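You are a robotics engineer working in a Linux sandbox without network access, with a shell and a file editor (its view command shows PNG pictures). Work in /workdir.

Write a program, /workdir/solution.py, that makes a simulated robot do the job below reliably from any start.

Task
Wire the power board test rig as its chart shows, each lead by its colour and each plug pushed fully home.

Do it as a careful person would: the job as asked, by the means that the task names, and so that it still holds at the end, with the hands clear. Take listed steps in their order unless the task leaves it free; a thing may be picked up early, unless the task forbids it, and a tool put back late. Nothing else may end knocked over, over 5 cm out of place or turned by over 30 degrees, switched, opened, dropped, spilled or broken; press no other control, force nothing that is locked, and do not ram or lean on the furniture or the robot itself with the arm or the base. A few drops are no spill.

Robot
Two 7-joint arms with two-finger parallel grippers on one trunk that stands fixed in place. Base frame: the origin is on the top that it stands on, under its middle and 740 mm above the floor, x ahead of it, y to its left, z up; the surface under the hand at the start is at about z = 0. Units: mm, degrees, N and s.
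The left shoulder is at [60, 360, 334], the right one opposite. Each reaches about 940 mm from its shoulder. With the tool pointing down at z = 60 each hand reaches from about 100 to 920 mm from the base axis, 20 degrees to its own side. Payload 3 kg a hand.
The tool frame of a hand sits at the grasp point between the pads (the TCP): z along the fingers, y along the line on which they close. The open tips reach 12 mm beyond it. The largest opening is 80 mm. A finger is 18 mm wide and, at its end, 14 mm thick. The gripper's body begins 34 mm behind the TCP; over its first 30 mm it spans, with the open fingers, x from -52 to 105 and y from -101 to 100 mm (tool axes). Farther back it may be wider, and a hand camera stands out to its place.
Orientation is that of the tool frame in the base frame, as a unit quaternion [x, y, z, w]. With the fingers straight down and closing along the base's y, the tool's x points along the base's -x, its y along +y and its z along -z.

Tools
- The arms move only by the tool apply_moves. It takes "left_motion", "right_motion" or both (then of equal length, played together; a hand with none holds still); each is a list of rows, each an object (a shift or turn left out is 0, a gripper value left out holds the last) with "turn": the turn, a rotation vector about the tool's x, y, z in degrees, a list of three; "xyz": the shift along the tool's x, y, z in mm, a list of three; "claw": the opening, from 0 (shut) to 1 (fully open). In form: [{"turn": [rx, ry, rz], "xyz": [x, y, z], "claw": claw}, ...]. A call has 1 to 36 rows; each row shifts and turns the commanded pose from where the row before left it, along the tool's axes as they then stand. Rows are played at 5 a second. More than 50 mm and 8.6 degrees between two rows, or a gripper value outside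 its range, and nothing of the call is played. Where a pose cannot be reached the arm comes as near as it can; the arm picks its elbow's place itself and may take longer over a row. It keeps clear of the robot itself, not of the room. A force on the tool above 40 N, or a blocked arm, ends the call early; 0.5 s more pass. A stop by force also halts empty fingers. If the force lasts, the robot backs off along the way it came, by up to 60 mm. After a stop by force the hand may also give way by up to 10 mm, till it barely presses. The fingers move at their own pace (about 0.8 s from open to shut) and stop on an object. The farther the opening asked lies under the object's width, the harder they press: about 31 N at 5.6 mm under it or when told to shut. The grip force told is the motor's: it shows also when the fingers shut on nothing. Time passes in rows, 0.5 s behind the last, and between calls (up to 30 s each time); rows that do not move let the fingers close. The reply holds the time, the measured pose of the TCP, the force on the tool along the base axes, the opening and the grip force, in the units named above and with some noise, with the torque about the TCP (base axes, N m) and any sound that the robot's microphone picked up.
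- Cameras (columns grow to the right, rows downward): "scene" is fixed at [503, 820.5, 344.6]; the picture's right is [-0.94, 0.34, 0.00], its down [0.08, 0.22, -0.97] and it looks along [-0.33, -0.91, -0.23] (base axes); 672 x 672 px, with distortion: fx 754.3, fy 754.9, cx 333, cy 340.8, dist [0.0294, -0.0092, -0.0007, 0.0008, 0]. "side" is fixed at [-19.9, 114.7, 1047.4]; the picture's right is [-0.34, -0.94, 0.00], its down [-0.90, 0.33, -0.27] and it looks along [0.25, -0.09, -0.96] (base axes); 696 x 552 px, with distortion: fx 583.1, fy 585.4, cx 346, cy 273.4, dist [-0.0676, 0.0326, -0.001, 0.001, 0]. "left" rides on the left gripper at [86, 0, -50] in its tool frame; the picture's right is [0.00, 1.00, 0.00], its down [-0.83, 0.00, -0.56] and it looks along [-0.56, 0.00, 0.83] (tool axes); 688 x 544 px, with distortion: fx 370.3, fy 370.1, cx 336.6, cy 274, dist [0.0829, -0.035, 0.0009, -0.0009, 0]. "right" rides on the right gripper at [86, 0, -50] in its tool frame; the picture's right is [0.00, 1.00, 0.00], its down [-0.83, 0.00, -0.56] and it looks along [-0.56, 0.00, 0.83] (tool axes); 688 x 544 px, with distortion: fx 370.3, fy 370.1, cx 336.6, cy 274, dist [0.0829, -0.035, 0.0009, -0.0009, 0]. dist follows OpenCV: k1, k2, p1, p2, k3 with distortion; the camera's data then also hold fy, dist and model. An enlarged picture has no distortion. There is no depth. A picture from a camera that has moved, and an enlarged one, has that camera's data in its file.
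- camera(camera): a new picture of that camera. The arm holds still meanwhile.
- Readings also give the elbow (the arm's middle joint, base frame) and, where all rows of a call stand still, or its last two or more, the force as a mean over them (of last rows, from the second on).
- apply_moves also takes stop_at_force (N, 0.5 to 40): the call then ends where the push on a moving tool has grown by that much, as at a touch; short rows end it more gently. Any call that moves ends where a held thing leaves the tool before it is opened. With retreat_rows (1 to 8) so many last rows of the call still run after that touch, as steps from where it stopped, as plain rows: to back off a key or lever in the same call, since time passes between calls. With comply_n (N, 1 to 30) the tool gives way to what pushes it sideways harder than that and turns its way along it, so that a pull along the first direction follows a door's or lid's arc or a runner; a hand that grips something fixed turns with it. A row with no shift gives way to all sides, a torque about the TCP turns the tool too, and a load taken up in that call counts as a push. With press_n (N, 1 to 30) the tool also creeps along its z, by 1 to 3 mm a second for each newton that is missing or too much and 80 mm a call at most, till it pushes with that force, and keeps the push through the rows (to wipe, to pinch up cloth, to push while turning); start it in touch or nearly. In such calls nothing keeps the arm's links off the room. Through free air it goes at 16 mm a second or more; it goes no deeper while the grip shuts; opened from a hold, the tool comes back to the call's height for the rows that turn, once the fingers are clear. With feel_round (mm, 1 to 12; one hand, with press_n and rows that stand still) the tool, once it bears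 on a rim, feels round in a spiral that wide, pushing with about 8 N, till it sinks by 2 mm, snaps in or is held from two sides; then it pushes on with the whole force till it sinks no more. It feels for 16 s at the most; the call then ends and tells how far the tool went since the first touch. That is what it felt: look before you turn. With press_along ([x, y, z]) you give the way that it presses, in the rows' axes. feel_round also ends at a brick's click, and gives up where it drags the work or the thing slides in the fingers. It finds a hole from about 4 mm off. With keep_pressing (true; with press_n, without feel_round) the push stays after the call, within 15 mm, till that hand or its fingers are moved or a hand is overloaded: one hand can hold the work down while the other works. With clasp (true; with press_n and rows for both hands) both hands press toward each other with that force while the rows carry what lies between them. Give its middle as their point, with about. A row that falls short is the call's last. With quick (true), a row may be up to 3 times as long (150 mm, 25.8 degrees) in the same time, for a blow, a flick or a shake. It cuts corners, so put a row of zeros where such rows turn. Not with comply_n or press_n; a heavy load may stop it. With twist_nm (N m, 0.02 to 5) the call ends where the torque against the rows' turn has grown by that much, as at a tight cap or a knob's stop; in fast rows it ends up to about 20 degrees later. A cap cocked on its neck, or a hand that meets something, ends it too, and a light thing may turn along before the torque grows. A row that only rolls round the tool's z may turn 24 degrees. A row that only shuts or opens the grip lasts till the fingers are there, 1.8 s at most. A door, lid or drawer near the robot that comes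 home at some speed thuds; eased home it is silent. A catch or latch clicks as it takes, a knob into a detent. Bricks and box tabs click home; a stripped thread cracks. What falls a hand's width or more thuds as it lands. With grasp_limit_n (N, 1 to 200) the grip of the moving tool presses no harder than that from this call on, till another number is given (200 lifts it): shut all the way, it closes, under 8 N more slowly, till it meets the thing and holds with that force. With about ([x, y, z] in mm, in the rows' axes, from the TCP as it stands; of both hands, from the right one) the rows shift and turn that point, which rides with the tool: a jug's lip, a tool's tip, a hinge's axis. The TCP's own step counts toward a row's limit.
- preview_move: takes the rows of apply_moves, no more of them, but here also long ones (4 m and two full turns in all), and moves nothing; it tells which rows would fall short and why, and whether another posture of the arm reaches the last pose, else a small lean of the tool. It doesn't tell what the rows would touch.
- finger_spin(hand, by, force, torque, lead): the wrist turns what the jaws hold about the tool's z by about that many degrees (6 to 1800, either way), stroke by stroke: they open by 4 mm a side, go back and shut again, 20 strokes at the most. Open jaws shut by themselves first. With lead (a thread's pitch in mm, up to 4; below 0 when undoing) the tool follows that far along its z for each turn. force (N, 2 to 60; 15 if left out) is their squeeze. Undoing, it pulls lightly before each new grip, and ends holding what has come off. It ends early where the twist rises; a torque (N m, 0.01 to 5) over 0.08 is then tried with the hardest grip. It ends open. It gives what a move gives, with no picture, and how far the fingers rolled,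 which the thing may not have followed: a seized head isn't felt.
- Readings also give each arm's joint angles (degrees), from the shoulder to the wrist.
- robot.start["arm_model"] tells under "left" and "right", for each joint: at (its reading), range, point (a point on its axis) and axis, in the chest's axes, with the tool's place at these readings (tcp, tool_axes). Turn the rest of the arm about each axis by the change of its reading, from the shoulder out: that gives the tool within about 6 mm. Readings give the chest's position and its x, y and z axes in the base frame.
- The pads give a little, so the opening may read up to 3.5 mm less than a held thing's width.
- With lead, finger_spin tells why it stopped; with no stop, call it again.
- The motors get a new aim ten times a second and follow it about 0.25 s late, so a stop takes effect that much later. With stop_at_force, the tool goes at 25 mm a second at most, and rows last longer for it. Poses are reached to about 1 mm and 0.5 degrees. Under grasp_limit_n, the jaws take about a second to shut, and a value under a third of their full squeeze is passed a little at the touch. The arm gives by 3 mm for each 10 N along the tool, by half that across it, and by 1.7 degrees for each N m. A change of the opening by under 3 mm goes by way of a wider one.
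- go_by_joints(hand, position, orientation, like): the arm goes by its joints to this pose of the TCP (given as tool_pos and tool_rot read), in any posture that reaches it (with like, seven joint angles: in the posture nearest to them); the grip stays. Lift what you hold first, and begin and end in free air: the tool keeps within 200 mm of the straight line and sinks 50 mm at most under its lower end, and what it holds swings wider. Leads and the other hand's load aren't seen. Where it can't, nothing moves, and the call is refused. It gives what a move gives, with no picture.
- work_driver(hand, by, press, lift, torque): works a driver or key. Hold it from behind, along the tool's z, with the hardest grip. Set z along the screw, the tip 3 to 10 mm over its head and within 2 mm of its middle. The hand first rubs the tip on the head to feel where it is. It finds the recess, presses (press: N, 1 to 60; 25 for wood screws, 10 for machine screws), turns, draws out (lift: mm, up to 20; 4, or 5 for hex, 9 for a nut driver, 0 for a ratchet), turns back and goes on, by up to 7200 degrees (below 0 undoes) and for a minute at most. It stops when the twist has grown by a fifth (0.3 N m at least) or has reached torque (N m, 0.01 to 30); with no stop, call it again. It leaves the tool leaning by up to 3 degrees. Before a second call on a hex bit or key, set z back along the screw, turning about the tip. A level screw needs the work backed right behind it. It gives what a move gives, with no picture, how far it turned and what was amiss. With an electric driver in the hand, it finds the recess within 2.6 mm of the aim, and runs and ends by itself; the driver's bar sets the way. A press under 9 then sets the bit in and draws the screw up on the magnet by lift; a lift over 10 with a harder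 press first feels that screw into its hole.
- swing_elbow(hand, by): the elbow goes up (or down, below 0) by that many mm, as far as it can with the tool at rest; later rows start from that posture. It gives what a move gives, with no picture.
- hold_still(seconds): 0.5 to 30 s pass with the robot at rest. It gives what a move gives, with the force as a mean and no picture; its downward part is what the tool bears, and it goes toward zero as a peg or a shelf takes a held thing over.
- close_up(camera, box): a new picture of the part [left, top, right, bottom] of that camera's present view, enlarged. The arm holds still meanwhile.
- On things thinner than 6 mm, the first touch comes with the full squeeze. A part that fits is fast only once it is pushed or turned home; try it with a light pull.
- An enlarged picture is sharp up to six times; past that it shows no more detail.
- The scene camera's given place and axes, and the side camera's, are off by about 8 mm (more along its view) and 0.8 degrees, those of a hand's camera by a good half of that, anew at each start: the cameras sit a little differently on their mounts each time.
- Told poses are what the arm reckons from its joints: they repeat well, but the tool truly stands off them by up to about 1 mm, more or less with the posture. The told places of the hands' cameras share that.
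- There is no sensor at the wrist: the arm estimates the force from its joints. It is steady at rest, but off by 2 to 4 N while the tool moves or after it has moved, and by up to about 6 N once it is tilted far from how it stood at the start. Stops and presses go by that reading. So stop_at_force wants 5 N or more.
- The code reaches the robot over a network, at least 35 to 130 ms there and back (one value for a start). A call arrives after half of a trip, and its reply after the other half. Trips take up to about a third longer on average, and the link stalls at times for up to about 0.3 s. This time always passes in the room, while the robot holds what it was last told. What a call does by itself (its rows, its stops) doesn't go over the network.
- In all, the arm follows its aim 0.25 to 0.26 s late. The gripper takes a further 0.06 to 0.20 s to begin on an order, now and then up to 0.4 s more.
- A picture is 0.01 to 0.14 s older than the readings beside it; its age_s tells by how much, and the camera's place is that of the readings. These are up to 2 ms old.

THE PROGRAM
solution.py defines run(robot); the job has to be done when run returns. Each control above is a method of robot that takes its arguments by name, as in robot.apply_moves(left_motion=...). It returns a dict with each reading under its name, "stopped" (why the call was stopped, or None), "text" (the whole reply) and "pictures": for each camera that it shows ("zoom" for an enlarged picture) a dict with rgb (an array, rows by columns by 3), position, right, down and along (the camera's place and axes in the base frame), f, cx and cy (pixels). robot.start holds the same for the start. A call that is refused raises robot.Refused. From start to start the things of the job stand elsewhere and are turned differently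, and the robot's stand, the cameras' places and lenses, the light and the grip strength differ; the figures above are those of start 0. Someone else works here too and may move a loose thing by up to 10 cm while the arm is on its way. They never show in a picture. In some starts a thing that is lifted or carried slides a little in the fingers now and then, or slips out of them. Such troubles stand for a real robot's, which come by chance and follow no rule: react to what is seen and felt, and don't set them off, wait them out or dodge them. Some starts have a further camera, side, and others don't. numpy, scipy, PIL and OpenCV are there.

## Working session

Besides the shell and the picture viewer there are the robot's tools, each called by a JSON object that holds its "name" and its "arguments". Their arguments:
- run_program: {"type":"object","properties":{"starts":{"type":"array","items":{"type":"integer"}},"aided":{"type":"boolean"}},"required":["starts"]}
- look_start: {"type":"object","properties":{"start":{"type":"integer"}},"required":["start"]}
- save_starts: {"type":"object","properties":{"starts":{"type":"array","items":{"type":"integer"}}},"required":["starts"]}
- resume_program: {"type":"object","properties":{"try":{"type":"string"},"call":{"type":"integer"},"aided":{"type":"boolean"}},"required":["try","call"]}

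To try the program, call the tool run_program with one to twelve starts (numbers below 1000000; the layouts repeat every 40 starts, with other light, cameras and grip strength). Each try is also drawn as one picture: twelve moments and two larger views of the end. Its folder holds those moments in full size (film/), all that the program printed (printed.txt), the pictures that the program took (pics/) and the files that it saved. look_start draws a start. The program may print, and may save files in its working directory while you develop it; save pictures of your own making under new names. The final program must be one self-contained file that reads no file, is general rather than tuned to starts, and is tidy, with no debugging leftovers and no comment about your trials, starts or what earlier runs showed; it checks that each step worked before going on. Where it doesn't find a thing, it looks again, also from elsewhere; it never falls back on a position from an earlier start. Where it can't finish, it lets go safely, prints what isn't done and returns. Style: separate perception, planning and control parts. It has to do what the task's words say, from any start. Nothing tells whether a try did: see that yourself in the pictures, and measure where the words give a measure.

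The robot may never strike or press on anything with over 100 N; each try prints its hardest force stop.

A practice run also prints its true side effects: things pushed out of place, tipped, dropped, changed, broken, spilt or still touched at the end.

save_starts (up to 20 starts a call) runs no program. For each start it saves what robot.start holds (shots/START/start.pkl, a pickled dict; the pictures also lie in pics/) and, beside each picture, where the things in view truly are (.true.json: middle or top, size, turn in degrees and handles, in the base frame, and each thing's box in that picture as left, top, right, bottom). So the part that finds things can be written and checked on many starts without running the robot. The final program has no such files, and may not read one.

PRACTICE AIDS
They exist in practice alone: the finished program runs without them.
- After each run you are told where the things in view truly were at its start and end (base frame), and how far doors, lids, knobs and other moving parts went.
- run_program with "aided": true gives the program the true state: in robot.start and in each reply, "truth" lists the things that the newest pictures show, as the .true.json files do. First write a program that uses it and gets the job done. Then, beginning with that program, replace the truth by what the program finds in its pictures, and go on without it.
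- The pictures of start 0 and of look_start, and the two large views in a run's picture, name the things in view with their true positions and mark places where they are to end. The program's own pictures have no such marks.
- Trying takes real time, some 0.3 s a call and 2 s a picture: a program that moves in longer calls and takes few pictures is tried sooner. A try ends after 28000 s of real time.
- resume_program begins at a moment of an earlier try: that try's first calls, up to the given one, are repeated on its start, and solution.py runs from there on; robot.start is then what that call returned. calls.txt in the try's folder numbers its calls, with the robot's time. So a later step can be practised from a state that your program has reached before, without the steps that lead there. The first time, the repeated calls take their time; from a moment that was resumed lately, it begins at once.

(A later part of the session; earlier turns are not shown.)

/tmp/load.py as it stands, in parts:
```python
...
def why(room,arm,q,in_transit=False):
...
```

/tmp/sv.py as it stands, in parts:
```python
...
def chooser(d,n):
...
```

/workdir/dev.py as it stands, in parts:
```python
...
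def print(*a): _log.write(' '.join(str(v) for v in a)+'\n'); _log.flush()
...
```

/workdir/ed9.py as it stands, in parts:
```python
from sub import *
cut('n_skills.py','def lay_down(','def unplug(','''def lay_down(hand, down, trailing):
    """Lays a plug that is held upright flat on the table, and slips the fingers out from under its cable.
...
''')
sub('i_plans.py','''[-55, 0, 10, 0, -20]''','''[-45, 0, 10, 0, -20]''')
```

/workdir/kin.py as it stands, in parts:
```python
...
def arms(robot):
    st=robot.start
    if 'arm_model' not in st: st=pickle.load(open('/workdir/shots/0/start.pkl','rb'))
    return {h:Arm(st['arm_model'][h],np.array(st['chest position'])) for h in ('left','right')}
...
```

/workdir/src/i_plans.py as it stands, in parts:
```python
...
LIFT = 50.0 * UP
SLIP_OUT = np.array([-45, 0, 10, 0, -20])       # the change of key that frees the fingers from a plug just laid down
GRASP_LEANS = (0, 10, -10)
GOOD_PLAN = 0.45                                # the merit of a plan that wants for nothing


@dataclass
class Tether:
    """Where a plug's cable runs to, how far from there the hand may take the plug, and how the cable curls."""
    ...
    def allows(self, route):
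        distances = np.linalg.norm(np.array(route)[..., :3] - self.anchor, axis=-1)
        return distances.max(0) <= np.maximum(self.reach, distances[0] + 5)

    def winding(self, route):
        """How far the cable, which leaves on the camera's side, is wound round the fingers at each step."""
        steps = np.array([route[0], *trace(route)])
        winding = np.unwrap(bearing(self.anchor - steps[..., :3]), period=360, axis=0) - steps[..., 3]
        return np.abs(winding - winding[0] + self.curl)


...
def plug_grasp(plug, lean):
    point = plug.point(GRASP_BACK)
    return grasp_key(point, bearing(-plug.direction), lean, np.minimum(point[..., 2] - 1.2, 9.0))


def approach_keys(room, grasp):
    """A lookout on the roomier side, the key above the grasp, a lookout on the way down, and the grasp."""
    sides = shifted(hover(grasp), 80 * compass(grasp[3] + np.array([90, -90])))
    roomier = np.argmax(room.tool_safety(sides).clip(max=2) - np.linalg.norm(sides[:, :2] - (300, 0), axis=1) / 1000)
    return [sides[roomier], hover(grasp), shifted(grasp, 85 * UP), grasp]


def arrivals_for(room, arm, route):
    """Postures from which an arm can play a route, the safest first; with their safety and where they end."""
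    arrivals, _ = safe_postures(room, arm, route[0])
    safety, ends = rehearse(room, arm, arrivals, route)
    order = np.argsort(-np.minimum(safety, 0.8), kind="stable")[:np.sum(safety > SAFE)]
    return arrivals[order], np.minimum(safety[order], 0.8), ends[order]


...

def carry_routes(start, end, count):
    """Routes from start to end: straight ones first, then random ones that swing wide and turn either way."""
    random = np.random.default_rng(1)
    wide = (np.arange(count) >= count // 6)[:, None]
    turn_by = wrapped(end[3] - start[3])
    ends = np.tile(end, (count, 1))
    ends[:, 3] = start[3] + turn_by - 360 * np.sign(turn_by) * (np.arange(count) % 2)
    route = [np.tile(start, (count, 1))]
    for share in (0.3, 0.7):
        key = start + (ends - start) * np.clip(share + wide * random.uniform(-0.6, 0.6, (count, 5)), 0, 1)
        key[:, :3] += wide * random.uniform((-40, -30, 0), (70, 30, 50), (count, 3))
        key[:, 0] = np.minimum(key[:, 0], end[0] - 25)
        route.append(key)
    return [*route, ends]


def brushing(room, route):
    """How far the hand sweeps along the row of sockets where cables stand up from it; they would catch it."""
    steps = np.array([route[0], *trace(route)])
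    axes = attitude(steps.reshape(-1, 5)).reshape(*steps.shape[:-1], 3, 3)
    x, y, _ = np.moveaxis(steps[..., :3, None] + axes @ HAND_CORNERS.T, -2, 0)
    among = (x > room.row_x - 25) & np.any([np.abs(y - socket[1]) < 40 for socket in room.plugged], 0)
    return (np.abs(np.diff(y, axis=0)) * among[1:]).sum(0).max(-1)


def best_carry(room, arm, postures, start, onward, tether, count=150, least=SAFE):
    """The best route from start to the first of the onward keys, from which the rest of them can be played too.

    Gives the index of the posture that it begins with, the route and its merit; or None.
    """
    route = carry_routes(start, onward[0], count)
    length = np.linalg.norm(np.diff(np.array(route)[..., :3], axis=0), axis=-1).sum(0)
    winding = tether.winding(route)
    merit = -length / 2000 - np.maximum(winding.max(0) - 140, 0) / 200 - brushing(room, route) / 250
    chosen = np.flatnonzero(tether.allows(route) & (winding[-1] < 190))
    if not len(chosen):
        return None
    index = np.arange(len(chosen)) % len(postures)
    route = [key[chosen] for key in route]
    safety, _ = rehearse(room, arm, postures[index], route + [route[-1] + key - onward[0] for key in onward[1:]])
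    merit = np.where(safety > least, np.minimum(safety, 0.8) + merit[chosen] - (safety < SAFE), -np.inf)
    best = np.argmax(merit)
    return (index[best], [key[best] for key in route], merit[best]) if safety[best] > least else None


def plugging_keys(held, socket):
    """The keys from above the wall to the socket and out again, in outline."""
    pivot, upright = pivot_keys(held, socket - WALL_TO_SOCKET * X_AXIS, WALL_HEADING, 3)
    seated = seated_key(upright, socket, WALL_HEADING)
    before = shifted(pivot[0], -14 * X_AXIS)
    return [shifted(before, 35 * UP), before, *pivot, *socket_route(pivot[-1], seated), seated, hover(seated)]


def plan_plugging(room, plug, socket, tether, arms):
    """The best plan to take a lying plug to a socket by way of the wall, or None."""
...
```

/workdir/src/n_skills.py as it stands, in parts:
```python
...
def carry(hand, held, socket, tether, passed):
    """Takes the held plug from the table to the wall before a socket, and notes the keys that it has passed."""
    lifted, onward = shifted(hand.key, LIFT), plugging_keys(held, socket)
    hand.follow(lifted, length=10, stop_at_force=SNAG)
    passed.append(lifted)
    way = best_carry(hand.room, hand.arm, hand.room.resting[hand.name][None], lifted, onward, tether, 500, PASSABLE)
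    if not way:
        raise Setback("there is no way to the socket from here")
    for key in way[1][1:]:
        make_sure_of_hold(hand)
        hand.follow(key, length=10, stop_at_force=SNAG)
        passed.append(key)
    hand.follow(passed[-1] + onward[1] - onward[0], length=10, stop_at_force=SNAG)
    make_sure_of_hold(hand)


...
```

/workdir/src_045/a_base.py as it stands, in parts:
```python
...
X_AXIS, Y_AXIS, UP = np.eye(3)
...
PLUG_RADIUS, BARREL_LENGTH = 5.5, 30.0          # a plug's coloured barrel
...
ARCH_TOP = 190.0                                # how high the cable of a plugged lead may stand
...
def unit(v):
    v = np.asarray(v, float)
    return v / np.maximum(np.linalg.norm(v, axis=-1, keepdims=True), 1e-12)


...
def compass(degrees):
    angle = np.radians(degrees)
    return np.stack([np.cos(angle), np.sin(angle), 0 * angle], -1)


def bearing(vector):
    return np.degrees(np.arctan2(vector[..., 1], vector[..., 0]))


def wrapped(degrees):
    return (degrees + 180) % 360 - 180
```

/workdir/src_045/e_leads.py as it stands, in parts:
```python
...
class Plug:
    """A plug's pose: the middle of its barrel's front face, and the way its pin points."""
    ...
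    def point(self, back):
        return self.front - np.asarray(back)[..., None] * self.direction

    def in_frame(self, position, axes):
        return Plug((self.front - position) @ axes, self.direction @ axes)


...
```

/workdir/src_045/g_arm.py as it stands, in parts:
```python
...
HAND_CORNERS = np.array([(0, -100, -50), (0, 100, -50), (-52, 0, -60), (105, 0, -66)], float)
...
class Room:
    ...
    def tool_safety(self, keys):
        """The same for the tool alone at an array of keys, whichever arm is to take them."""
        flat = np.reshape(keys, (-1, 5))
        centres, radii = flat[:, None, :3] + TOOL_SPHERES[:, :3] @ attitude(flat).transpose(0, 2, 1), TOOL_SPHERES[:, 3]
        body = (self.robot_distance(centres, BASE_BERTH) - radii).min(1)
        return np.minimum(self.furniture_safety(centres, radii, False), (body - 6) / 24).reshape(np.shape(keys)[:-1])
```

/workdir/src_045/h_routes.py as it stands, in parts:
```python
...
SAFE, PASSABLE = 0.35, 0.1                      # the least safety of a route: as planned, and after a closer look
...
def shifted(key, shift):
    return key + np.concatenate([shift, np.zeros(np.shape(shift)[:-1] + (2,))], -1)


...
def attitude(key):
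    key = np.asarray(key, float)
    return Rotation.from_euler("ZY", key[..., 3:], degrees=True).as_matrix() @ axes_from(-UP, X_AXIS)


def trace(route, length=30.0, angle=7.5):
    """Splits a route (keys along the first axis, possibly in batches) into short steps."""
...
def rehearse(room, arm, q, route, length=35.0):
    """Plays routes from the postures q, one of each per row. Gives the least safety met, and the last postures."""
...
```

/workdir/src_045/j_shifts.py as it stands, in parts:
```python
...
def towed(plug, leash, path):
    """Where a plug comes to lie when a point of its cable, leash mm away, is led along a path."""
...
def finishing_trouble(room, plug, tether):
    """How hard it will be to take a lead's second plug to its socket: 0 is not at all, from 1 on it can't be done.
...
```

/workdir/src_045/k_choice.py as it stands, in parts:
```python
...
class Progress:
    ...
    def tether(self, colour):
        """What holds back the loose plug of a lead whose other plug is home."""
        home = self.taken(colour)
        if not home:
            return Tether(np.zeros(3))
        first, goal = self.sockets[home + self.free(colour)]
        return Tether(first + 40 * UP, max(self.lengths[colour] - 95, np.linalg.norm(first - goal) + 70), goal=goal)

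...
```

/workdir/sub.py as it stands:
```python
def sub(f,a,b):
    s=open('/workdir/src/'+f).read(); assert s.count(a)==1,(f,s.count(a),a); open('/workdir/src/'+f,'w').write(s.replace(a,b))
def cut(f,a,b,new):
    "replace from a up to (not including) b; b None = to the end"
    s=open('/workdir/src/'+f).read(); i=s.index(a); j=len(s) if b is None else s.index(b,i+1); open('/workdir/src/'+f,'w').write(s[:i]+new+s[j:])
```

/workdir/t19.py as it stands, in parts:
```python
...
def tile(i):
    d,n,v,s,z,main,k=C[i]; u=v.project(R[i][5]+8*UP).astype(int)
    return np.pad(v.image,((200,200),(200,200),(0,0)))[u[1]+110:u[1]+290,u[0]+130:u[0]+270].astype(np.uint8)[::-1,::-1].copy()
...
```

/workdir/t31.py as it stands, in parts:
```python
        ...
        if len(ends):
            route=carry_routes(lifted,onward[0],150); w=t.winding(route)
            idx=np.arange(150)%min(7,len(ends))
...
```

View /workdir/v/a.png

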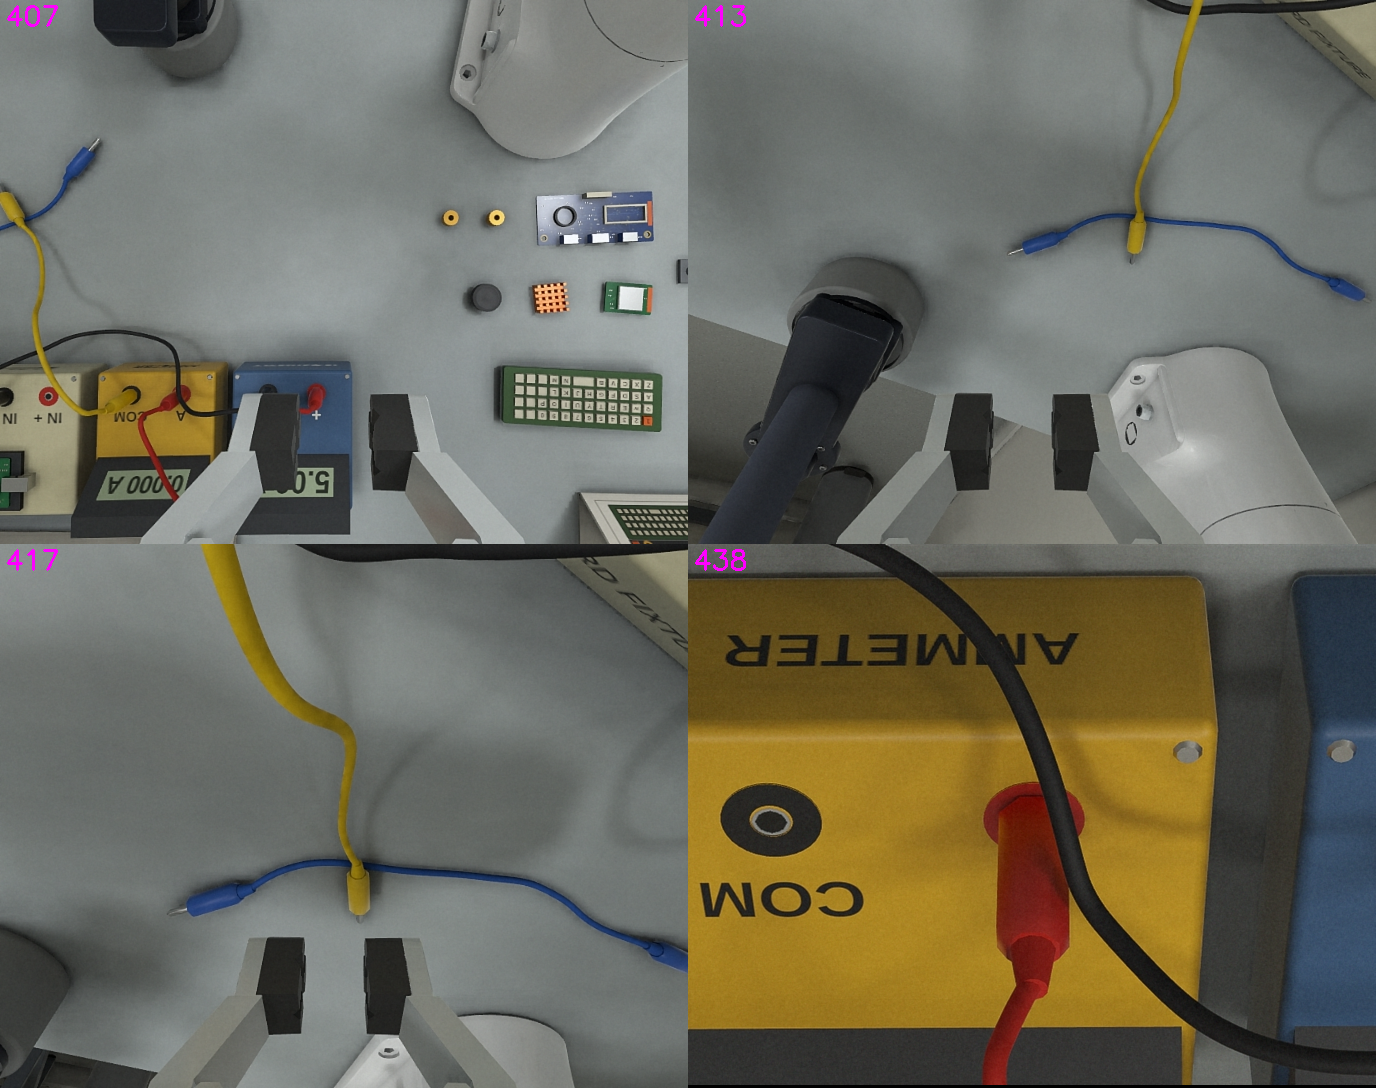

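```bash
cd /workdir; for r in runs/03[89]_* runs/045_*; do awk -v r=${r#runs/} '/^DO/{p=d; d=$2" "$3" "$4; sb=""} /^SETBACK/&&!/look_from/{sb=$3} /^rod/{d=d" "$0} /^HEARD/{print r, $2, $3, "after", d, sb}' $r/log.txt; done | sed 's/  */ /g' | cut -c1-150; for r in runs/039_* runs/045_*; do awk '/^DO/{k=$4; n[k]++; f=0} /stop_at_force.: 9.0/&&/stopped in/&&!f{s[k]++; f=1} END{for(k in n) print k, n[k], s[k]+0}' $r/log.txt; done | awk '{n[$1]+=$2; s[$1]+=$3} END{for(k in n) print k, n[k], "with a tug:", s[k]}'
```

```text
038_start10 647 pop after 641 blue unplug 
038_start10 653 thud, after 641 blue unplug 
038_start14 304 thud, after 272 green plug plug_in>find_hole
038_start19 537 pop after 514 blue drag rod [ 204.7 -261.6 2.2] 78 [ 0.9 -0.3 0. ] 0.67 drag
038_start19 540 thud after 514 blue drag rod [ 204.7 -261.6 2.2] 78 [ 0.9 -0.3 0. ] 0.67 drag
038_start19 778 pop after 773 yellow unplug 
038_start19 1095 pop after 1090 yellow unplug 
038_start20 607 pop after 602 yellow unplug 
038_start20 1107 thud after 1081 yellow plug plug_in>stand_upright>touch_wall
038_start20 1251 pop after 1246 yellow unplug 
038_start4 953 pop after 948 red unplug 
039_start10 654 thud after 639 blue drag rod [ 192.5 -230.5 9.7] 0 [0. 2. 7.5] 0.77 
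039_start10 692 pop after 686 blue unplug 
039_start20 598 thud after 538 black plug 
039_start26 518 pop after 512 blue unplug 
039_start4 649 pop after 644 green unplug 
045_start42 1195 pop after 1190 yellow unplug 
045_start42 1217 thud after 1190 yellow unplug 
045_start42 1387 pop after 1382 yellow unplug 
045_start43 496 pop after 442 yellow plug 
045_start44 581 pop after 576 green unplug 
045_start44 633 thud after 576 green unplug 
045_start55 423 pop after 408 yellow drag rod [ 227.2 -131.7 22.2] 30 [ 1. -1.7 20. ] 0.85 
045_start55 440 thud, after 408 yellow drag rod [ 227.2 -131.7 22.2] 30 [ 1. -1.7 20. ] 0.85 
rake 34 with a tug: 3
drag 163 with a tug: 4
unplug 6 with a tug: 2
plug 273 with a tug: 15
```

```bash
cd /workdir; cat sub.py; cat > ed10.py <<'E'
from sub import *
cut('i_plans.py','    def winding(self, route):','@dataclass\nclass Plan:','''    def ceiling(self, places):
        """How high the hand may lift the plug over some places, at most well over where its cable hangs free."""
        level = np.sum((places - self.anchor)[..., :2] ** 2, -1)
        return self.anchor[2] + np.sqrt(np.clip((self.reach - 3) ** 2 - level, 0, (HANGING + 45) ** 2))

    def winding(self, route):
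        """How far the cable, which leaves on the camera's side, is wound round the fingers at each step.

        Where it hangs free it passes under them.
        """
        steps = np.array([route[0], *trace(route)])
        turns = wrapped(np.diff(bearing(self.anchor - steps[..., :3]) - steps[..., 3], axis=0))
        hanging = steps[1:, ..., 2] > self.anchor[2] + HANGING
        windings = [self.curl]
        for turn, free in zip(turns, hanging):
            windings.append(np.where(free, wrapped(windings[-1] + turn), windings[-1] + turn))
        return np.abs(windings[1:]) * ~hanging


''')
sub('i_plans.py','GRASP_LEANS = (0, 10, -10)\n','GRASP_LEANS = (0, 10, -10)\nHANGING = 140.0                                 # a cable hangs free from a plug held this high over its other end\n')
cut('i_plans.py','def carry_routes(','def brushing(','''def carry_routes(start, end, tether, count):
    """Routes from start to end: straight ones, then random ones that swing wide and turn either way, then high ones."""
    random = np.random.default_rng(1)
    wide, high = (np.arange(count) >= count // 9)[:, None], np.arange(count) >= count * 2 // 3
    turn_by = wrapped(end[3] - start[3])
    ends = np.tile(end, (count, 1))
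    ends[:, 3] = start[3] + turn_by - 360 * np.sign(turn_by) * (np.arange(count) % 2)
    route = [np.tile(start, (count, 1))]
    for share in (0.3, 0.7):
        shares = share + wide * random.uniform(-0.6, 0.6, (count, 5)) + 0.4 * (share > 0.5) * high[:, None]
        key = start + (ends - start) * shares.clip(0, 1)
        key[:, :3] += wide * random.uniform((-40, -30, 0), (70, 30, 50), (count, 3))
        key[:, 0] = np.minimum(key[:, 0], end[0] - 25)
        key[high, 2] = tether.ceiling(key[high, :3])
        route.append(key)
    return [*route, ends]


''')
sub('i_plans.py','''    x, y, _ = np.moveaxis(steps[..., :3, None] + axes @ HAND_CORNERS.T, -2, 0)
    among = (x > room.row_x - 25) & np.any(''','''    x, y, z = np.moveaxis(steps[..., :3, None] + axes @ HAND_CORNERS.T, -2, 0)
    among = (x > room.row_x - 25) & (z < ARCH_TOP) & np.any(''')
sub('i_plans.py','tether, count=150, least=SAFE','tether, count=226, least=SAFE')
sub('i_plans.py','carry_routes(start, onward[0], count)','carry_routes(start, onward[0], tether, count)')
sub('i_plans.py','''    merit = -length / 2000 - np.maximum(winding.max(0) - 140, 0) / 200 - brushing(room, route) / 250
''','''    merit = (-length / 2000 - np.maximum(winding.max(0) - 140, 0) / 200 - brushing(room, route) / 250
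             - 0.1 * (winding == 0).any(0))
''')
sub('n_skills.py','tether, 500, PASSABLE','tether, 750, PASSABLE')
E
python3 ed10.py; sed -i 's/carry_routes(lifted,onward\[0\],150)/carry_routes(lifted,onward[0],t,150)/' t31.py; cat load.py | head -30; python3 - <<'E'
import pickle
s=pickle.load(open('/workdir/shots/0/start.pkl','rb')); print(s['arm_model']['left']['range'],s['arm_model']['right']['range'])
import glob
for d in ['045_start44','045_start42','045_start29','045_start55','045_start28','045_start40']:
    f=max(glob.glob(f'/workdir/runs/{d}/state*.pkl'),key=lambda f:int(f.split('state')[1][:-4])); print(d,{k:int(v) for k,v in pickle.load(open(f,'rb'))['progress']['lengths'].items()})
E
```

```text
def sub(f,a,b):
    s=open('/workdir/src/'+f).read(); assert s.count(a)==1,(f,s.count(a),a); open('/workdir/src/'+f,'w').write(s.replace(a,b))
def cut(f,a,b,new):
    "replace from a up to (not including) b; b None = to the end"
    s=open('/workdir/src/'+f).read(); i=s.index(a); j=len(s) if b is None else s.index(b,i+1); open('/workdir/src/'+f,'w').write(s[:i]+new+s[j:])
import glob,pickle,time,sys
for f in sorted(glob.glob('/workdir/src/[a-z]_*.py')): exec(compile(open(f).read(),f,'exec'))
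np.set_printoptions(precision=2, suppress=True, linewidth=190)
def load_arms(s=0):
    st=pickle.load(open(f'/workdir/shots/{s}/start.pkl','rb'))
    return {h:Arm(h,st) for h in HANDS}
SY=np.array([232.3,188.2,110,65.8,-5.3,-43.4,-81.4,-119.5,-190.5,-234.6])
def mksock(x,dy): return np.c_[np.full(10,x),SY+dy,np.full(10,42.3)]
def why(room,arm,q,in_transit=False):
    q=np.atleast_2d(q); c,r=arm.spheres(q); wanted=np.full(len(r),30.0); wanted[HAND]=20 if in_transit else 6
    nm=['up']*5+['elb']*2+['fore']*6+['wr']*7+['body']*27+['box']*4+['cam']*2+['fing']*8
    T={}
    f=((room.furniture_distance(c,in_transit)-r)/wanted)[0]; T['furn:'+nm[f.argmin()]]=f.min()
    g=((trunk_distance(c)-r)[0]-6)/24; T['trunk:'+nm[g.argmin()]]=g.min()
    for o in room.arms.values():
        g=((o.base_distance(c)-r)[0]-6)/24
        if o is arm: g[:FOREARM.start]=9
        T[('own' if o is arm else 'other')+'base:'+nm[g.argmin()]]=g.min()
        if o is not arm:
            oc,orr=o.spheres(room.resting[o.name]); g=(sphere_gaps(c,r,oc[0],orr)[0]-16)/24; T['otherarm:'+nm[g.argmin()]]=g.min()
    T['self']=(room.robot_gaps(arm,c,r).min()-6)/24+1e-6
    m=np.minimum(q-arm.limits[:,0],arm.limits[:,1]-q)[0]/10; T['j%d'%(m.argmin()+1)]=m.min()
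    k=min(T,key=T.get); return '%s %.2f'%(k,T[k])
def why_key(room,arm,key,in_transit=False):
    q=arm.postures(key[:3],attitude(key))
    if not len(q): return 'noIK'
    return why(room,arm,q[room.safety(arm,q,in_transit).argmax()],in_transit)
def parked_room():
    arms=load_arms(); room=Room(arms)
    for h in HANDS:
[[-164.0, 164.0], [-99.0, 99.0], [-164.0, 164.0], [6.0, 174.0], [-164.0, 164.0], [-33.0, 179.0], [-209.0, 119.0]] [[-164.0, 164.0], [-99.0, 99.0], [-164.0, 164.0], [6.0, 174.0], [-164.0, 164.0], [-33.0, 179.0], [-209.0, 119.0]]
045_start44 {'red': 326, 'yellow': 323, 'green': 322, 'blue': 327, 'black': 420}
045_start42 {'red': 325, 'yellow': 327, 'green': 321, 'blue': 322, 'black': 430}
045_start29 {'red': 323, 'yellow': 322, 'green': 640, 'blue': 326, 'black': 428}
045_start55 {'red': 324, 'yellow': 325, 'green': 322, 'blue': 324, 'black': 430}
045_start28 {'red': 324, 'yellow': 325, 'green': 320, 'blue': 322, 'black': 433}
045_start40 {'red': 321, 'yellow': 324, 'green': 325, 'blue': 322, 'black': 437}
```

```bash
cd /workdir; cat > t32.py <<'E'
"second plugs: which poses can be plugged, low or high:  t32.py RUN:CP:colour"
from sv import *
d,n,c=sys.argv[1].split(':'); ch,s=chooser(d,int(n)); room=ch.room
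k=ch.progress.free(c)[0]; socket=ch.progress.sockets[k]; t=ch.progress.tether(c); print(socket,t)
x=float(sys.argv[2])
print('      '+''.join('%14d'%b for b in range(-180,180,45)))
for y in map(float,sys.argv[3:]):
    row=''
    for b in range(-180,180,45):
        dr=compass(float(b)); plug=Plug(np.array([x,y,5.5])+22*dr,dr); t.curl=wrapped(bearing(t.anchor-plug.front)-bearing(-dr))
        p=plan_plugging(room,plug,socket,t,list(room.arms.values()))
        row+='%14s'%((f"{p.hand[0]}{'H' if max(k[2] for k in p.onward)>200 else ' '}{p.onward[-1][3]-p.onward[0][3]:5.0f} {p.merit:.2f}" if p else '-'+('g' if room.tool_safety(plug_grasp(plug,0.))<SAFE else ''))+'/%.0f'%(10*finishing_trouble(room,plug,t)))
    print('%5d '%y+row)
E
time python3 t32.py 045_start44:353:green 200 20 -80 -180
```

```text
[ 308.18 -284.71   42.44] Tether(anchor=array([ 308.25, -169.47,   82.33]), reach=np.float64(227.22259726598628), curl=0.0, goal=array([ 308.18, -284.71,   42.44]))
                -180          -135           -90           -45             0            45            90           135
   20 l   180 0.46/0lH  135 0.41/0          -g/0lH   45 0.31/37lH    0 0.09/28lH  -45 0.35/19         -g/10lH  225 0.14/1
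  -80 l   180 0.42/0l   135 0.22/0          -g/0l    45 0.53/0lH    0 0.38/28lH  -45 0.36/19         -g/10l   225 0.33/1
 -180 l   180 0.19/0l   135 0.01/0l    90 0.07/0          -g/0l     0 0.60/0lH  -45 0.18/19l   270 -0.39/10          -g/1
real	0m39.493s
user	0m38.629s
sys	0m0.216s
```

```bash
cd /workdir; cat > t33.py <<'E'
from sv import *
np.set_printoptions(precision=1,suppress=True,linewidth=200)
d,n,c=sys.argv[1].split(':'); ch,s=chooser(d,int(n)); room=ch.room
k=ch.progress.free(c)[0]; socket=ch.progress.sockets[k]; t=ch.progress.tether(c)
x,y,b=map(float,sys.argv[2:5]); dr=compass(b); plug=Plug(np.array([x,y,5.5])+22*dr,dr); t.curl=wrapped(bearing(t.anchor-plug.front)-bearing(-dr))
for lean in GRASP_LEANS:
    grasp=plug_grasp(plug,lean); print('lean',lean,grasp,room.tool_safety(grasp))
    approach, lifted = approach_keys(room, grasp), shifted(grasp, LIFT)
    onward = plugging_keys(plug.in_frame(grasp[:3], attitude(grasp)), socket)
    for arm in room.arms.values():
        arrivals, safety, ends = arrivals_for(room, arm, [*approach, lifted])
        print(arm.name,len(arrivals),safety[:5]); 
        if len(ends):
            print(ends[:7].round())
            N=450; route=carry_routes(lifted,onward[0],t,N); w=t.winding(route); br=brushing(room,route)
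            idx=np.arange(N)%min(7,len(ends))
            sf,q=rehearse(room,arm,ends[idx],route); sf2,_=rehearse(room,arm,ends[idx],route+[route[-1]+key-onward[0] for key in onward[1:]])
            for par in (0,1):
              for hi in (0,1):
                m=(np.arange(N)%2==par)&((np.arange(N)>=300)==hi); i=np.flatnonzero(m)[sf2[m].argmax()]
                print('  turn',route[-1][par,3]-lifted[3],'high',hi,'allows',t.allows(route)[m].sum(),'n ok',(sf2[m]>SAFE).sum(),'safe carry %.2f all %.2f'%(sf[m].max(),sf2[m].max()),'wind',w[:,i].max().round(),'brush',br[i].round(),why(room,arm,q[i]))
E
python3 t33.py 045_start44:353:green 195 -185 100
```

```text
lean 0 [ 195.1 -185.5   13.2  -80.     0. ] 0.5933998323575098
left 20 [0.6 0.6 0.6 0.6 0.6]
[[  31.   40.   44.  121.  -46.   38. -153.]
 [  29.   41.   46.  121.  -49.   39. -152.]
 [  33.   38.   41.  121.  -43.   36. -155.]
 [  26.   44.   49.  120.  -53.   41. -150.]
 [  38.   36.   37.  122.  -38.   34. -158.]
 [  42.   34.   32.  122.  -33.   32. -161.]
 [  45.   33.   30.  122.  -31.   32. -163.]]
  turn -99.99999999999999 high 0 allows 150 n ok 0 safe carry 0.00 all 0.00 wind 228.0 brush 40.0 j7 0.00
  turn -99.99999999999999 high 1 allows 75 n ok 0 safe carry 0.00 all 0.00 wind 138.0 brush 40.0 j7 0.00
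  turn 260.0 high 0 allows 150 n ok 3 safe carry 0.36 all 0.36 wind 169.0 brush 86.0 self 0.36
  turn 260.0 high 1 allows 75 n ok 0 safe carry 0.19 all 0.19 wind 155.0 brush 29.0 self 0.36
right 0 []
lean 10 [ 195.4 -187.1   14.6  -80.    10. ] 0.2591324472914689
left 0 []
right 0 []
lean -10 [ 194.8 -183.9   14.6  -80.   -10. ] 0.8348635870662559
left 20 [0.8 0.8 0.8 0.8 0.8]
[[  61.   28.   12.  130.  -19.   13. -170.]
 [  56.   29.   16.  130.  -26.   14. -165.]
 [  70.   27.    5.  131.   -6.   12. -180.]
 [  51.   30.   21.  129.  -32.   15. -161.]
 [  51.   30.   21.  129.  -33.   15. -160.]
 [  72.   27.    3.  131.   -3.   12. -182.]
 [  45.   31.   26.  128.  -40.   17. -155.]]
  turn -99.99999999999999 high 0 allows 150 n ok 0 safe carry 0.00 all 0.00 wind 229.0 brush 50.0 j7 0.00
  turn -99.99999999999999 high 1 allows 75 n ok 0 safe carry 0.00 all 0.00 wind 153.0 brush 49.0 j7 0.00
  turn 260.0 high 0 allows 150 n ok 2 safe carry 0.55 all 0.55 wind 143.0 brush 110.0 self 0.95
  turn 260.0 high 1 allows 75 n ok 0 safe carry 0.29 all 0.29 wind 154.0 brush 19.0 self 0.95
right 0 []
```

```bash
cd /workdir; cat > t34.py <<'E'
"what became of the other plug after a first plugging"
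from load import *
import re,ast
np.set_printoptions(precision=0,suppress=True,linewidth=200)
D=[]
for d in sorted(glob.glob('runs/03[589]_*')+glob.glob('runs/045_*')+glob.glob('runs/02[4-9]_*')):
    try: L=open(d+'/log.txt').read().splitlines()
    except: continue
    last={}; pend=None
    for l in L:
        m=re.match(r'(\w+) urg \S+ (\[.*?\)\]|\[\]) ',l)
        if m:
            try: P=ast.literal_eval(m[2])
            except: continue
            if pend and pend[0]==m[1]:
                if len(P)==1: D.append((d[5:],pend[4],m[1],pend[1],pend[2],pend[3],P[0]))
                pend=None
            last[m[1]]=P
        m=re.match(r'DO (\d+) (\w+) plug \w+ m \S+ plug \[(.*?)\] s (\d) at .* to \[(.*)\]',l)
        if l.startswith('DO'): pend=None
        if m and len(last.get(m[2],[]))==2:
            p=np.array(m[3].split(),float); P=sorted(last[m[2]],key=lambda q:np.linalg.norm(q[0]-p)); to=np.array(m[5].split(),float)
            pend=(m[2],P[0],P[1],(to[0]+70,to[1]),m[1])
        if l.startswith('SETBACK') and 'plug_in' in l: pend=None
pickle.dump(D,open('second.pkl','wb')); print(len(D))
rows=[]
for d,n,c,a,b,s,r in D:
    mk=lambda q:Plug(np.array([*q[0],5.5]),compass(float(q[1]))); A,B,R=mk(a),mk(b),mk(r); S=np.array([*s,42.]); Ln=430 if c=='black' else 324
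    T=towed(B,Ln-95,[*np.linspace(A.point(22),S-75*X_AXIS,8),S])
    span=np.linalg.norm((S-B.front)[:2])/Ln; u=unit(B.front-A.front)
    rows.append((span,f"{d:12s} {n:>4} {c:6s} span {span:.2f} along {(B.front-S)@u/Ln:5.2f} A{a[0]} B{b} S{s[1]:.0f} pred {T.front[:2]} {bearing(T.direction):.0f} err {(R.front-T.front)[:2]} {wrapped(bearing(R.direction)-bearing(T.direction)):.0f}",np.linalg.norm((R.front-T.front)[:2]),abs(wrapped(bearing(R.direction)-bearing(T.direction)))))
rows.sort()
for lo,hi in((0,.4),(.4,.5),(.5,.6),(.6,.7),(.7,.8),(.8,.9),(.9,1.0),(1.0,3)):
    R=[r for r in rows if lo<=r[0]<hi]
    if R: print(lo,hi,len(R),'pos',np.percentile([r[2] for r in R],[50,90]),'ang',np.percentile([r[3] for r in R],[50,90]))
for r in rows[:32]: print(r[1].replace('.0,',',').replace('.0]',']'))
E
python3 t34.py
```

```text
217
0 0.4 9 pos [ 56. 150.] ang [ 24. 173.]
0.4 0.5 21 pos [ 94. 120.] ang [14. 70.]
0.5 0.6 32 pos [ 84. 116.] ang [14. 41.]
0.6 0.7 21 pos [71. 99.] ang [19. 39.]
0.7 0.8 22 pos [46. 77.] ang [21. 44.]
0.8 0.9 28 pos [36. 54.] ang [17. 40.]
0.9 1.0 28 pos [16. 30.] ang [ 6. 16.]
1.0 3 56 pos [23. 39.] ang [ 5. 21.]
024_start15  1070 black  span 0.22 along  0.03 A[263, 215] B([266, 73], 40) S88 pred [266.  73.] 40 err [-2.  1.] 40
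024_start2    393 blue   span 0.26 along  0.13 A[171, 115] B([251, -142], -109) S-81 pred [ 251. -128.] -92 err [-12. 213.] 172
024_start4    761 green  span 0.30 along -0.07 A[203, -43] B([212, -153], -59) S-169 pred [ 212. -153.] -59 err [ 48. -29.] 169
024_start2    152 green  span 0.34 along  0.17 A[210, 146] B([214, -175], -100) S-119 pred [ 216. -120.] -92 err [  12. -133.] 23
045_start42   154 green  span 0.34 along  0.17 A[212, 147] B([210, -172], -100) S-118 pred [ 213. -119.] -93 err [  7. -51.] 13
045_start55   147 green  span 0.38 along  0.29 A[236, -21] B([305, -329], -69) S-220 pred [ 291. -279.] -74 err [ 1. -4.] 24
045_start42  1127 yellow span 0.38 along  0.21 A[144, 90] B([279, -54], -90) S67 pred [279. -54.] -90 err [  4. -12.] 10
045_start44   317 green  span 0.39 along -0.09 A[234, 140] B([194, -123], -69) S-169 pred [ 192. -110.] -82 err [ 40. -60.] -178
045_start28    66 green  span 0.39 along  0.32 A[225, 95] B([239, -225], -90) S-119 pred [ 237. -171.] -88 err [ 29. -92.] 19
039_start9    175 yellow span 0.40 along  0.29 A[295, 304] B([255, -16], -100) S66 pred [263.  40.] -98 err [   0. -104.] 29
045_start42  1323 yellow span 0.41 along -0.37 A[150, 171] B([189, 124], -80) S67 pred [189. 124.] -80 err [ 88. -39.] 30
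038_start21   332 yellow span 0.41 along  0.21 A[238, 295] B([245, -5], -120) S67 pred [250.  32.] -98 err [  -6. -142.] 8
039_start25   231 blue   span 0.42 along  0.16 A[144, 119] B([262, -177], -59) S-81 pred [ 241. -129.] -66 err [ 33. -55.] 7
038_start14   329 green  span 0.43 along -0.24 A[167, 118] B([224, -77], -100) S-120 pred [224. -77.] -100 err [  15. -119.] 10
038_start4    183 blue   span 0.43 along  0.08 A[145, 81] B([175, -174], -109) S-132 pred [ 176. -170.] -104 err [-14. -50.] 14
038_start18   111 yellow span 0.45 along  0.33 A[318, 298] B([235, -11], -100) S66 pred [248.  42.] -103 err [ 13. -76.] 34
045_start47   125 green  span 0.45 along  0.28 A[276, 122] B([232, -194], -100) S-120 pred [ 240. -141.] -98 err [ -5. -57.] 8
039_start19   948 blue   span 0.45 along  0.20 A[168, 119] B([181, -152], -120) S-81 pred [ 185. -136.] -103 err [  -9. -111.] 3
038_start16   209 green  span 0.45 along  0.40 A[274, 64] B([295, -253], -69) S-120 pred [ 289. -202.] -83 err [ 19. -76.] 33
039_start5    151 green  span 0.45 along  0.30 A[225, 170] B([186, -152], -100) S-69 pred [193. -94.] -97 err [  21. -105.] 7
024_start4    865 green  span 0.46 along  0.33 A[245, -262] B([162, -140], -160) S-169 pred [ 162. -140.] -160 err [47.  7.] -141
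024_start4    451 red    span 0.46 along  0.15 A[81, -143] B([196, 155], 70) S60 pred [177. 105.] 69 err [ 9. 93.] 21
038_start18   331 red    span 0.46 along  0.17 A[235, -161] B([214, 157], 100) S110 pred [219. 104.] 95 err [ -3. 153.] 5
045_start44   472 red    span 0.47 along  0.22 A[159, -174] B([180, 141], 90) S60 pred [178.  91.] 87 err [ 12. 115.] 3
039_start10   596 blue   span 0.47 along -0.10 A[167, 80] B([208, -174], -120) S-181 pred [ 210. -169.] -110 err [-80. -69.] -70
039_start4    535 red    span 0.47 along  0.16 A[82, -143] B([191, 157], 70) S60 pred [173. 107.] 70 err [28. 95.] 10
045_start29   575 blue   span 0.48 along  0.10 A[298, 100] B([203, -160], -80) S-181 pred [ 205. -143.] -96 err [ -7. -51.] -24
024_start11   152 red    span 0.48 along  0.18 A[152, 11] B([251, 225], 119) S111 pred [251. 225.] 119 err [18. 92.] 0
045_start29   730 green  span 0.48 along  0.37 A[329, -444] B([225, -137], 110) S-219 pred [ 244. -192.] 109 err [-16.  92.] -19
045_start55   645 yellow span 0.50 along  0.12 A[222, -112] B([251, -155], 59) S-34 pred [ 251. -155.] 59 err [ 30. -34.] -128
039_start13   313 red    span 0.50 along  0.14 A[168, 66] B([220, 246], 130) S160 pred [220. 246.] 130 err [-29.  75.] 10
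024_start15   666 black  span 0.50 along  0.44 A[231, 182] B([305, -121], -130) S88 pred [ 305. -121.] -130 err [-17. -10.] -40
```

```bash
cd /workdir; cat > t35.py <<'E'
from load import *
np.set_printoptions(precision=0,suppress=True,linewidth=200)
D=pickle.load(open('second.pkl','rb'))
mk=lambda q:Plug(np.array([*q[0],5.5]),compass(float(q[1])))
def moved(plug,lo,hi,path,give,mix):
    place, direction = plug.point(BARREL_LENGTH / 2), plug.direction
    lo=min(lo,np.linalg.norm((place-path[0])[:2]))
    for point in path:
        offset = (place - point) * (1, 1, 0); d=np.linalg.norm(offset)
        pulled=max(d-hi,0); pushed=max(lo-d,0)*give
        place=place-pulled*unit(offset)+pushed*unit(mix*direction+(1-mix)*unit(offset)); direction=unit(direction+pulled/15*unit(offset))
    return Plug(place + BARREL_LENGTH / 2 * direction, direction)
def errs(lo,hi,give,mix,endx):
    E=[]
    for d,n,c,a,b,s,r in D:
        A,B,R=mk(a),mk(b),mk(r); S=np.array([*s,42.]); Ln=430 if c=='black' else 324
        T=moved(B,Ln-lo,Ln-hi,[*np.linspace(A.point(22),S-75*X_AXIS,10),S-endx*X_AXIS],give,mix)
        E.append((*(R.front-T.front)[:2],wrapped(bearing(R.direction)-bearing(T.direction))))
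    return np.array(E)
res=[]
for lo,hi,give,mix,endx in product((70,90,110,130),(45,60,75),(0.3,0.5,1),(0,.5,1),(0,)):
    if lo<hi: continue
    E=errs(lo,hi,give,mix,endx); e=np.linalg.norm(E[:,:2],axis=1); res.append((np.minimum(e,80).mean(),np.percentile(e,[50,90]),np.percentile(abs(E[:,2]),[50,90]),lo,hi,give,mix,endx))
res.sort(key=lambda r:r[0])
for r in res[:8]: print(r)
E=errs(1000,95,0,0,0); e=np.linalg.norm(E[:,:2],axis=1); print('now',np.minimum(e,80).mean(),np.percentile(e,[50,90]))
E=errs(*res[0][3:]); e=np.linalg.norm(E[:,:2],axis=1); print(np.median(E,0))
for k in np.argsort(-e-abs(E[:,2]))[:14]:
    d,n,c,a,b,s,r=D[k]; A,B=mk(a),mk(b); Ln=430 if c=='black' else 324; S=np.array([*s,42.])
    print(d,n,c,a,b,int(s[1]),r,E[k],'along %.2f %.2f'%((B.front-S)@unit(B.front-A.front)/Ln,(B.front-S+75*X_AXIS)@B.direction/Ln))
E
python3 t35.py | sed 's/\.0,/,/g; s/\.0]/]/g; s/np.float64//g; s/array//g'
```

```text
((35.426017679467385), ([31., 73.]), ([12., 40.]), 130, 75, 0.3, 1, 0)
((35.93571647219544), ([32., 70.]), ([12., 40.]), 130, 75, 0.3, 0.5, 0)
((37.586842610594694), ([35., 68.]), ([12., 40.]), 130, 75, 0.3, 0, 0)
((37.8964948326522), ([35., 82.]), ([12., 40.]), 110, 75, 0.3, 1, 0)
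((38.0729983993734), ([34., 88.]), ([12., 40.]), 130, 75, 0.5, 1, 0)
((38.13000751661844), ([34., 80.]), ([12., 40.]), 110, 75, 0.3, 0.5, 0)
((38.26246683376723), ([34., 83.]), ([12., 40.]), 130, 75, 0.5, 0.5, 0)
((39.25506269325325), ([37., 80.]), ([12., 40.]), 110, 75, 0.3, 0, 0)
now 43.773660040498065 [ 41. 101.]
[ 5.  4. -1.]
024_start2 393 blue ([171, 115], 160) ([251, -142], -109) -81 ([239, 85], 80) [  24.  332. -171.] along 0.13 0.16
045_start44 317 green ([234, 140], 20) ([194, -123], -69) -169 ([232, -170], 100) [-36. 146. 169.] along -0.09 -0.18
039_start19 190 yellow ([202, 151], 90) ([198, -169], -90) 66 ([289, 15], 40) [ 91. 151. 131.] along 0.73 0.73
039_start26 314 blue ([189, -219], -80) ([149, 104], 100) -191 ([288, -170], -160) [ 103. -177.   74.] along 0.98 0.97
024_start4 865 green ([245, -262], 170) ([162, -140], -160) -169 ([209, -133], 59) [ 127.   36. -141.] along 0.33 0.17
039_start20 771 black ([240, -15], 70) ([194, -93], -10) 188 ([138, -3], 150) [-56.  90. 160.] along 0.76 -0.09
024_start4 761 green ([203, -43], -50) ([212, -153], -59) -169 ([260, -182], 110) [-16.  78. 169.] along -0.07 -0.07
024_start15 1070 black ([263, 215], -40) ([266, 73], 40) 88 ([264, 74], 80) [-155. -127.   40.] along 0.03 -0.05
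039_start26 672 blue ([227, 126], -30) ([263, 86], -19) -81 ([279, -4], -170) [  -9.  -81. -151.] along -0.58 -0.23
045_start42 437 blue ([187, -155], -130) ([176, 61], 180) -189 ([111, -128], 119) [ -80. -175.  -16.] along 0.79 0.17
039_start24 495 green ([156, 116], -160) ([220, 51], -149) -69 ([256, 12], 119) [ 97.  -2. -92.] along -0.56 -0.02
045_start55 645 yellow ([222, -112], 0) ([251, -155], 59) -34 ([281, -189], -69) [  30.  -34. -128.] along 0.12 -0.37
024_start11 381 yellow ([288, 10], 119) ([221, -138], 140) 67 ([267, -112], -109) [ 46.  26. 110.] along 0.75 -0.26
024_start1 455 black ([279, -218], -40) ([218, 100], 40) -93 ([203, 116], 80) [-106.  -61.   40.] along 0.50 0.17
```

```bash
cd /workdir; cat >> t35.py <<'E'
print('-----')
Z=[]
for d,n,c,a,b,s,r in D:
    A,B,R=mk(a),mk(b),mk(r); S=np.array([*s,5.5]); Ln=430 if c=='black' else 324
    if np.linalg.norm(A.front-B.front)<0.8*Ln: continue
    Z.append((Ln-np.linalg.norm(B.point(15)-S),Ln-np.linalg.norm(R.point(15)-S),c=='black',Ln-np.linalg.norm(B.point(15)-S+60*X_AXIS),Ln-np.linalg.norm(R.point(15)-S+60*X_AXIS)))
Z=np.array(Z)
for blk in (0,1):
  for lo,hi in((-200,0),(0,50),(50,100),(100,150),(150,200),(200,400)):
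    m=(Z[:,0]>=lo)&(Z[:,0]<hi)&(Z[:,2]==blk)
    if m.any(): print(blk,lo,hi,m.sum(),'slack after',np.percentile(Z[m,1],[10,50,90]),np.percentile(Z[m,4],[10,50,90]))
def simple(hi,lo,share,endx):
    E=[]
    for d,n,c,a,b,s,r in D:
        A,B,R=mk(a),mk(b),mk(r); S=np.array([*s,42.]); Ln=430 if c=='black' else 324
        T=towed(B,Ln-hi,np.linspace(A.point(22),S-endx*X_AXIS,8))
        push=share*max(0,min(Ln-lo,np.linalg.norm(A.front-B.front))-np.linalg.norm((T.front-S+endx*X_AXIS)[:2]))
        E.append((*(R.front-T.front-push*T.direction)[:2],wrapped(bearing(R.direction)-bearing(T.direction))))
    return np.array(E)
res=[]
for p in product((30,45,60,75),(30,50,70,90),(0.4,0.55,0.7),(0,30,60)):
    E=simple(*p); e=np.linalg.norm(E[:,:2],axis=1); res.append((np.minimum(e,80).mean(),np.percentile(e,[50,90]),np.percentile(abs(E[:,2]),[50,90]),np.median(E,0),p))
res.sort(key=lambda r:r[0])
for r in res[:6]: print(r)
E
python3 t35.py | sed -n '/-----/,$p' | sed 's/\.0,/,/g; s/\.0]/]/g; s/np.float64//g; s/array//g'
```

```text
-----
0 -200 0 47 slack after [ 97. 103. 112.] [127. 136. 147.]
0 0 50 20 slack after [ 98. 104. 110.] [124. 133. 140.]
0 50 100 25 slack after [101. 104. 115.] [122. 133. 150.]
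0 100 150 20 slack after [103. 110. 135.] [135. 140. 167.]
0 150 200 32 slack after [126. 152. 186.] [158. 178. 228.]
0 200 400 7 slack after [145. 177. 229.] [165. 202. 272.]
1 -200 0 3 slack after [ 90.  96. 132.] [ 97. 102. 143.]
1 0 50 9 slack after [ 90. 100. 148.] [ 98. 107. 154.]
1 50 100 14 slack after [ 93.  97. 102.] [101. 103. 107.]
1 100 150 3 slack after [119. 123. 147.] [126. 131. 153.]
1 150 200 7 slack after [147. 149. 161.] [154. 155. 171.]
1 200 400 2 slack after [156. 161. 166.] [169. 170. 170.]
((34.09571144986648), ([31., 60.]), ([12., 40.]), ([ 5.,  1., -0.]), (75, 70, 0.55, 0))
((35.01480559823501), ([34., 63.]), ([12., 40.]), ([ 5.,  1., -0.]), (75, 70, 0.7, 0))
((35.142614810312885), ([32., 63.]), ([12., 40.]), ([ 5.,  4., -0.]), (75, 90, 0.7, 0))
((35.499307872702836), ([33., 65.]), ([12., 40.]), ([ 5.,  4., -0.]), (75, 70, 0.4, 0))
((35.62596607560757), ([33., 63.]), ([12., 40.]), ([ 5.,  4., -0.]), (75, 50, 0.4, 0))
((35.65795221182659), ([33., 65.]), ([12., 40.]), ([ 5.,  4., -0.]), (75, 90, 0.55, 0))
```

```bash
cd /workdir; cat > t36.py <<'E'
from load import *
np.set_printoptions(precision=0,suppress=True,linewidth=200)
D=pickle.load(open('second.pkl','rb'))
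mk=lambda q:Plug(np.array([*q[0],5.5]),compass(float(q[1])))
def simple(hi,knee,share,mix,endx,back):
    E=[]
    for d,n,c,a,b,s,r in D:
        A,B,R=mk(a),mk(b),mk(r); S=np.array([*s,5.5]); Ln=430 if c=='black' else 324
        if np.linalg.norm(A.front-B.front)<0.7*Ln: continue
        T=towed(B,Ln-hi,[*np.linspace(A.point(22),S-endx*X_AXIS,8),S-back*X_AXIS])
        slack=Ln-103-np.linalg.norm(T.point(15)-S)
        push=min(slack,knee+share*(slack-knee))
        u=unit(mix*T.direction+(1-mix)*unit(T.point(15)-S))
        E.append((*(R.front-T.front-push*u)[:2],wrapped(bearing(R.direction)-bearing(T.direction))))
    return np.array(E)
res=[]
for p in product((45,75,95),(20,40),(0.0,0.3),(0,.5,1),(75,),(0,40)):
    E=simple(*p); e=np.linalg.norm(E[:,:2],axis=1); res.append((np.minimum(e,80).mean(),np.percentile(e,[50,90]),np.percentile(abs(E[:,2]),[50,90]),np.median(E,0),np.median(abs(E),0),p))
res.sort(key=lambda r:r[0])
for r in res[:8]: print(r)
E
python3 t36.py | sed 's/\.0,/,/g; s/\.0]/]/g; s/np.float64//g; s/array//g'
```

```text
((23.71876234047563), ([19., 52.]), ([14., 36.]), ([ 3., -2., -2.]), ([11., 13., 14.]), (75, 40, 0.3, 1, 75, 40))
((24.685056873951385), ([22., 48.]), ([17., 38.]), ([ 2., -3., -1.]), ([13., 13., 17.]), (45, 20, 0.3, 1, 75, 40))
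((24.847339522963104), ([22., 47.]), ([17., 38.]), ([ 2., -3., -1.]), ([13., 13., 17.]), (45, 40, 0, 1, 75, 40))
((25.052175924161332), ([21., 51.]), ([12., 34.]), ([ 2., -1., -1.]), ([13., 14., 12.]), (75, 40, 0.3, 1, 75, 0))
((25.158385434124476), ([20., 52.]), ([14., 36.]), ([ 3., -3., -2.]), ([11., 14., 14.]), (75, 40, 0, 1, 75, 40))
((25.497048281830022), ([21., 50.]), ([14., 36.]), ([ 3., -4., -2.]), ([11., 14., 14.]), (75, 20, 0.3, 1, 75, 40))
((25.568073094620576), ([22., 49.]), ([17., 38.]), ([ 3., -3., -1.]), ([14., 14., 17.]), (45, 40, 0.3, 1, 75, 40))
((25.601460433667377), ([22., 51.]), ([17., 38.]), ([ 3., -3., -1.]), ([12., 14., 17.]), (45, 20, 0, 1, 75, 40))
```

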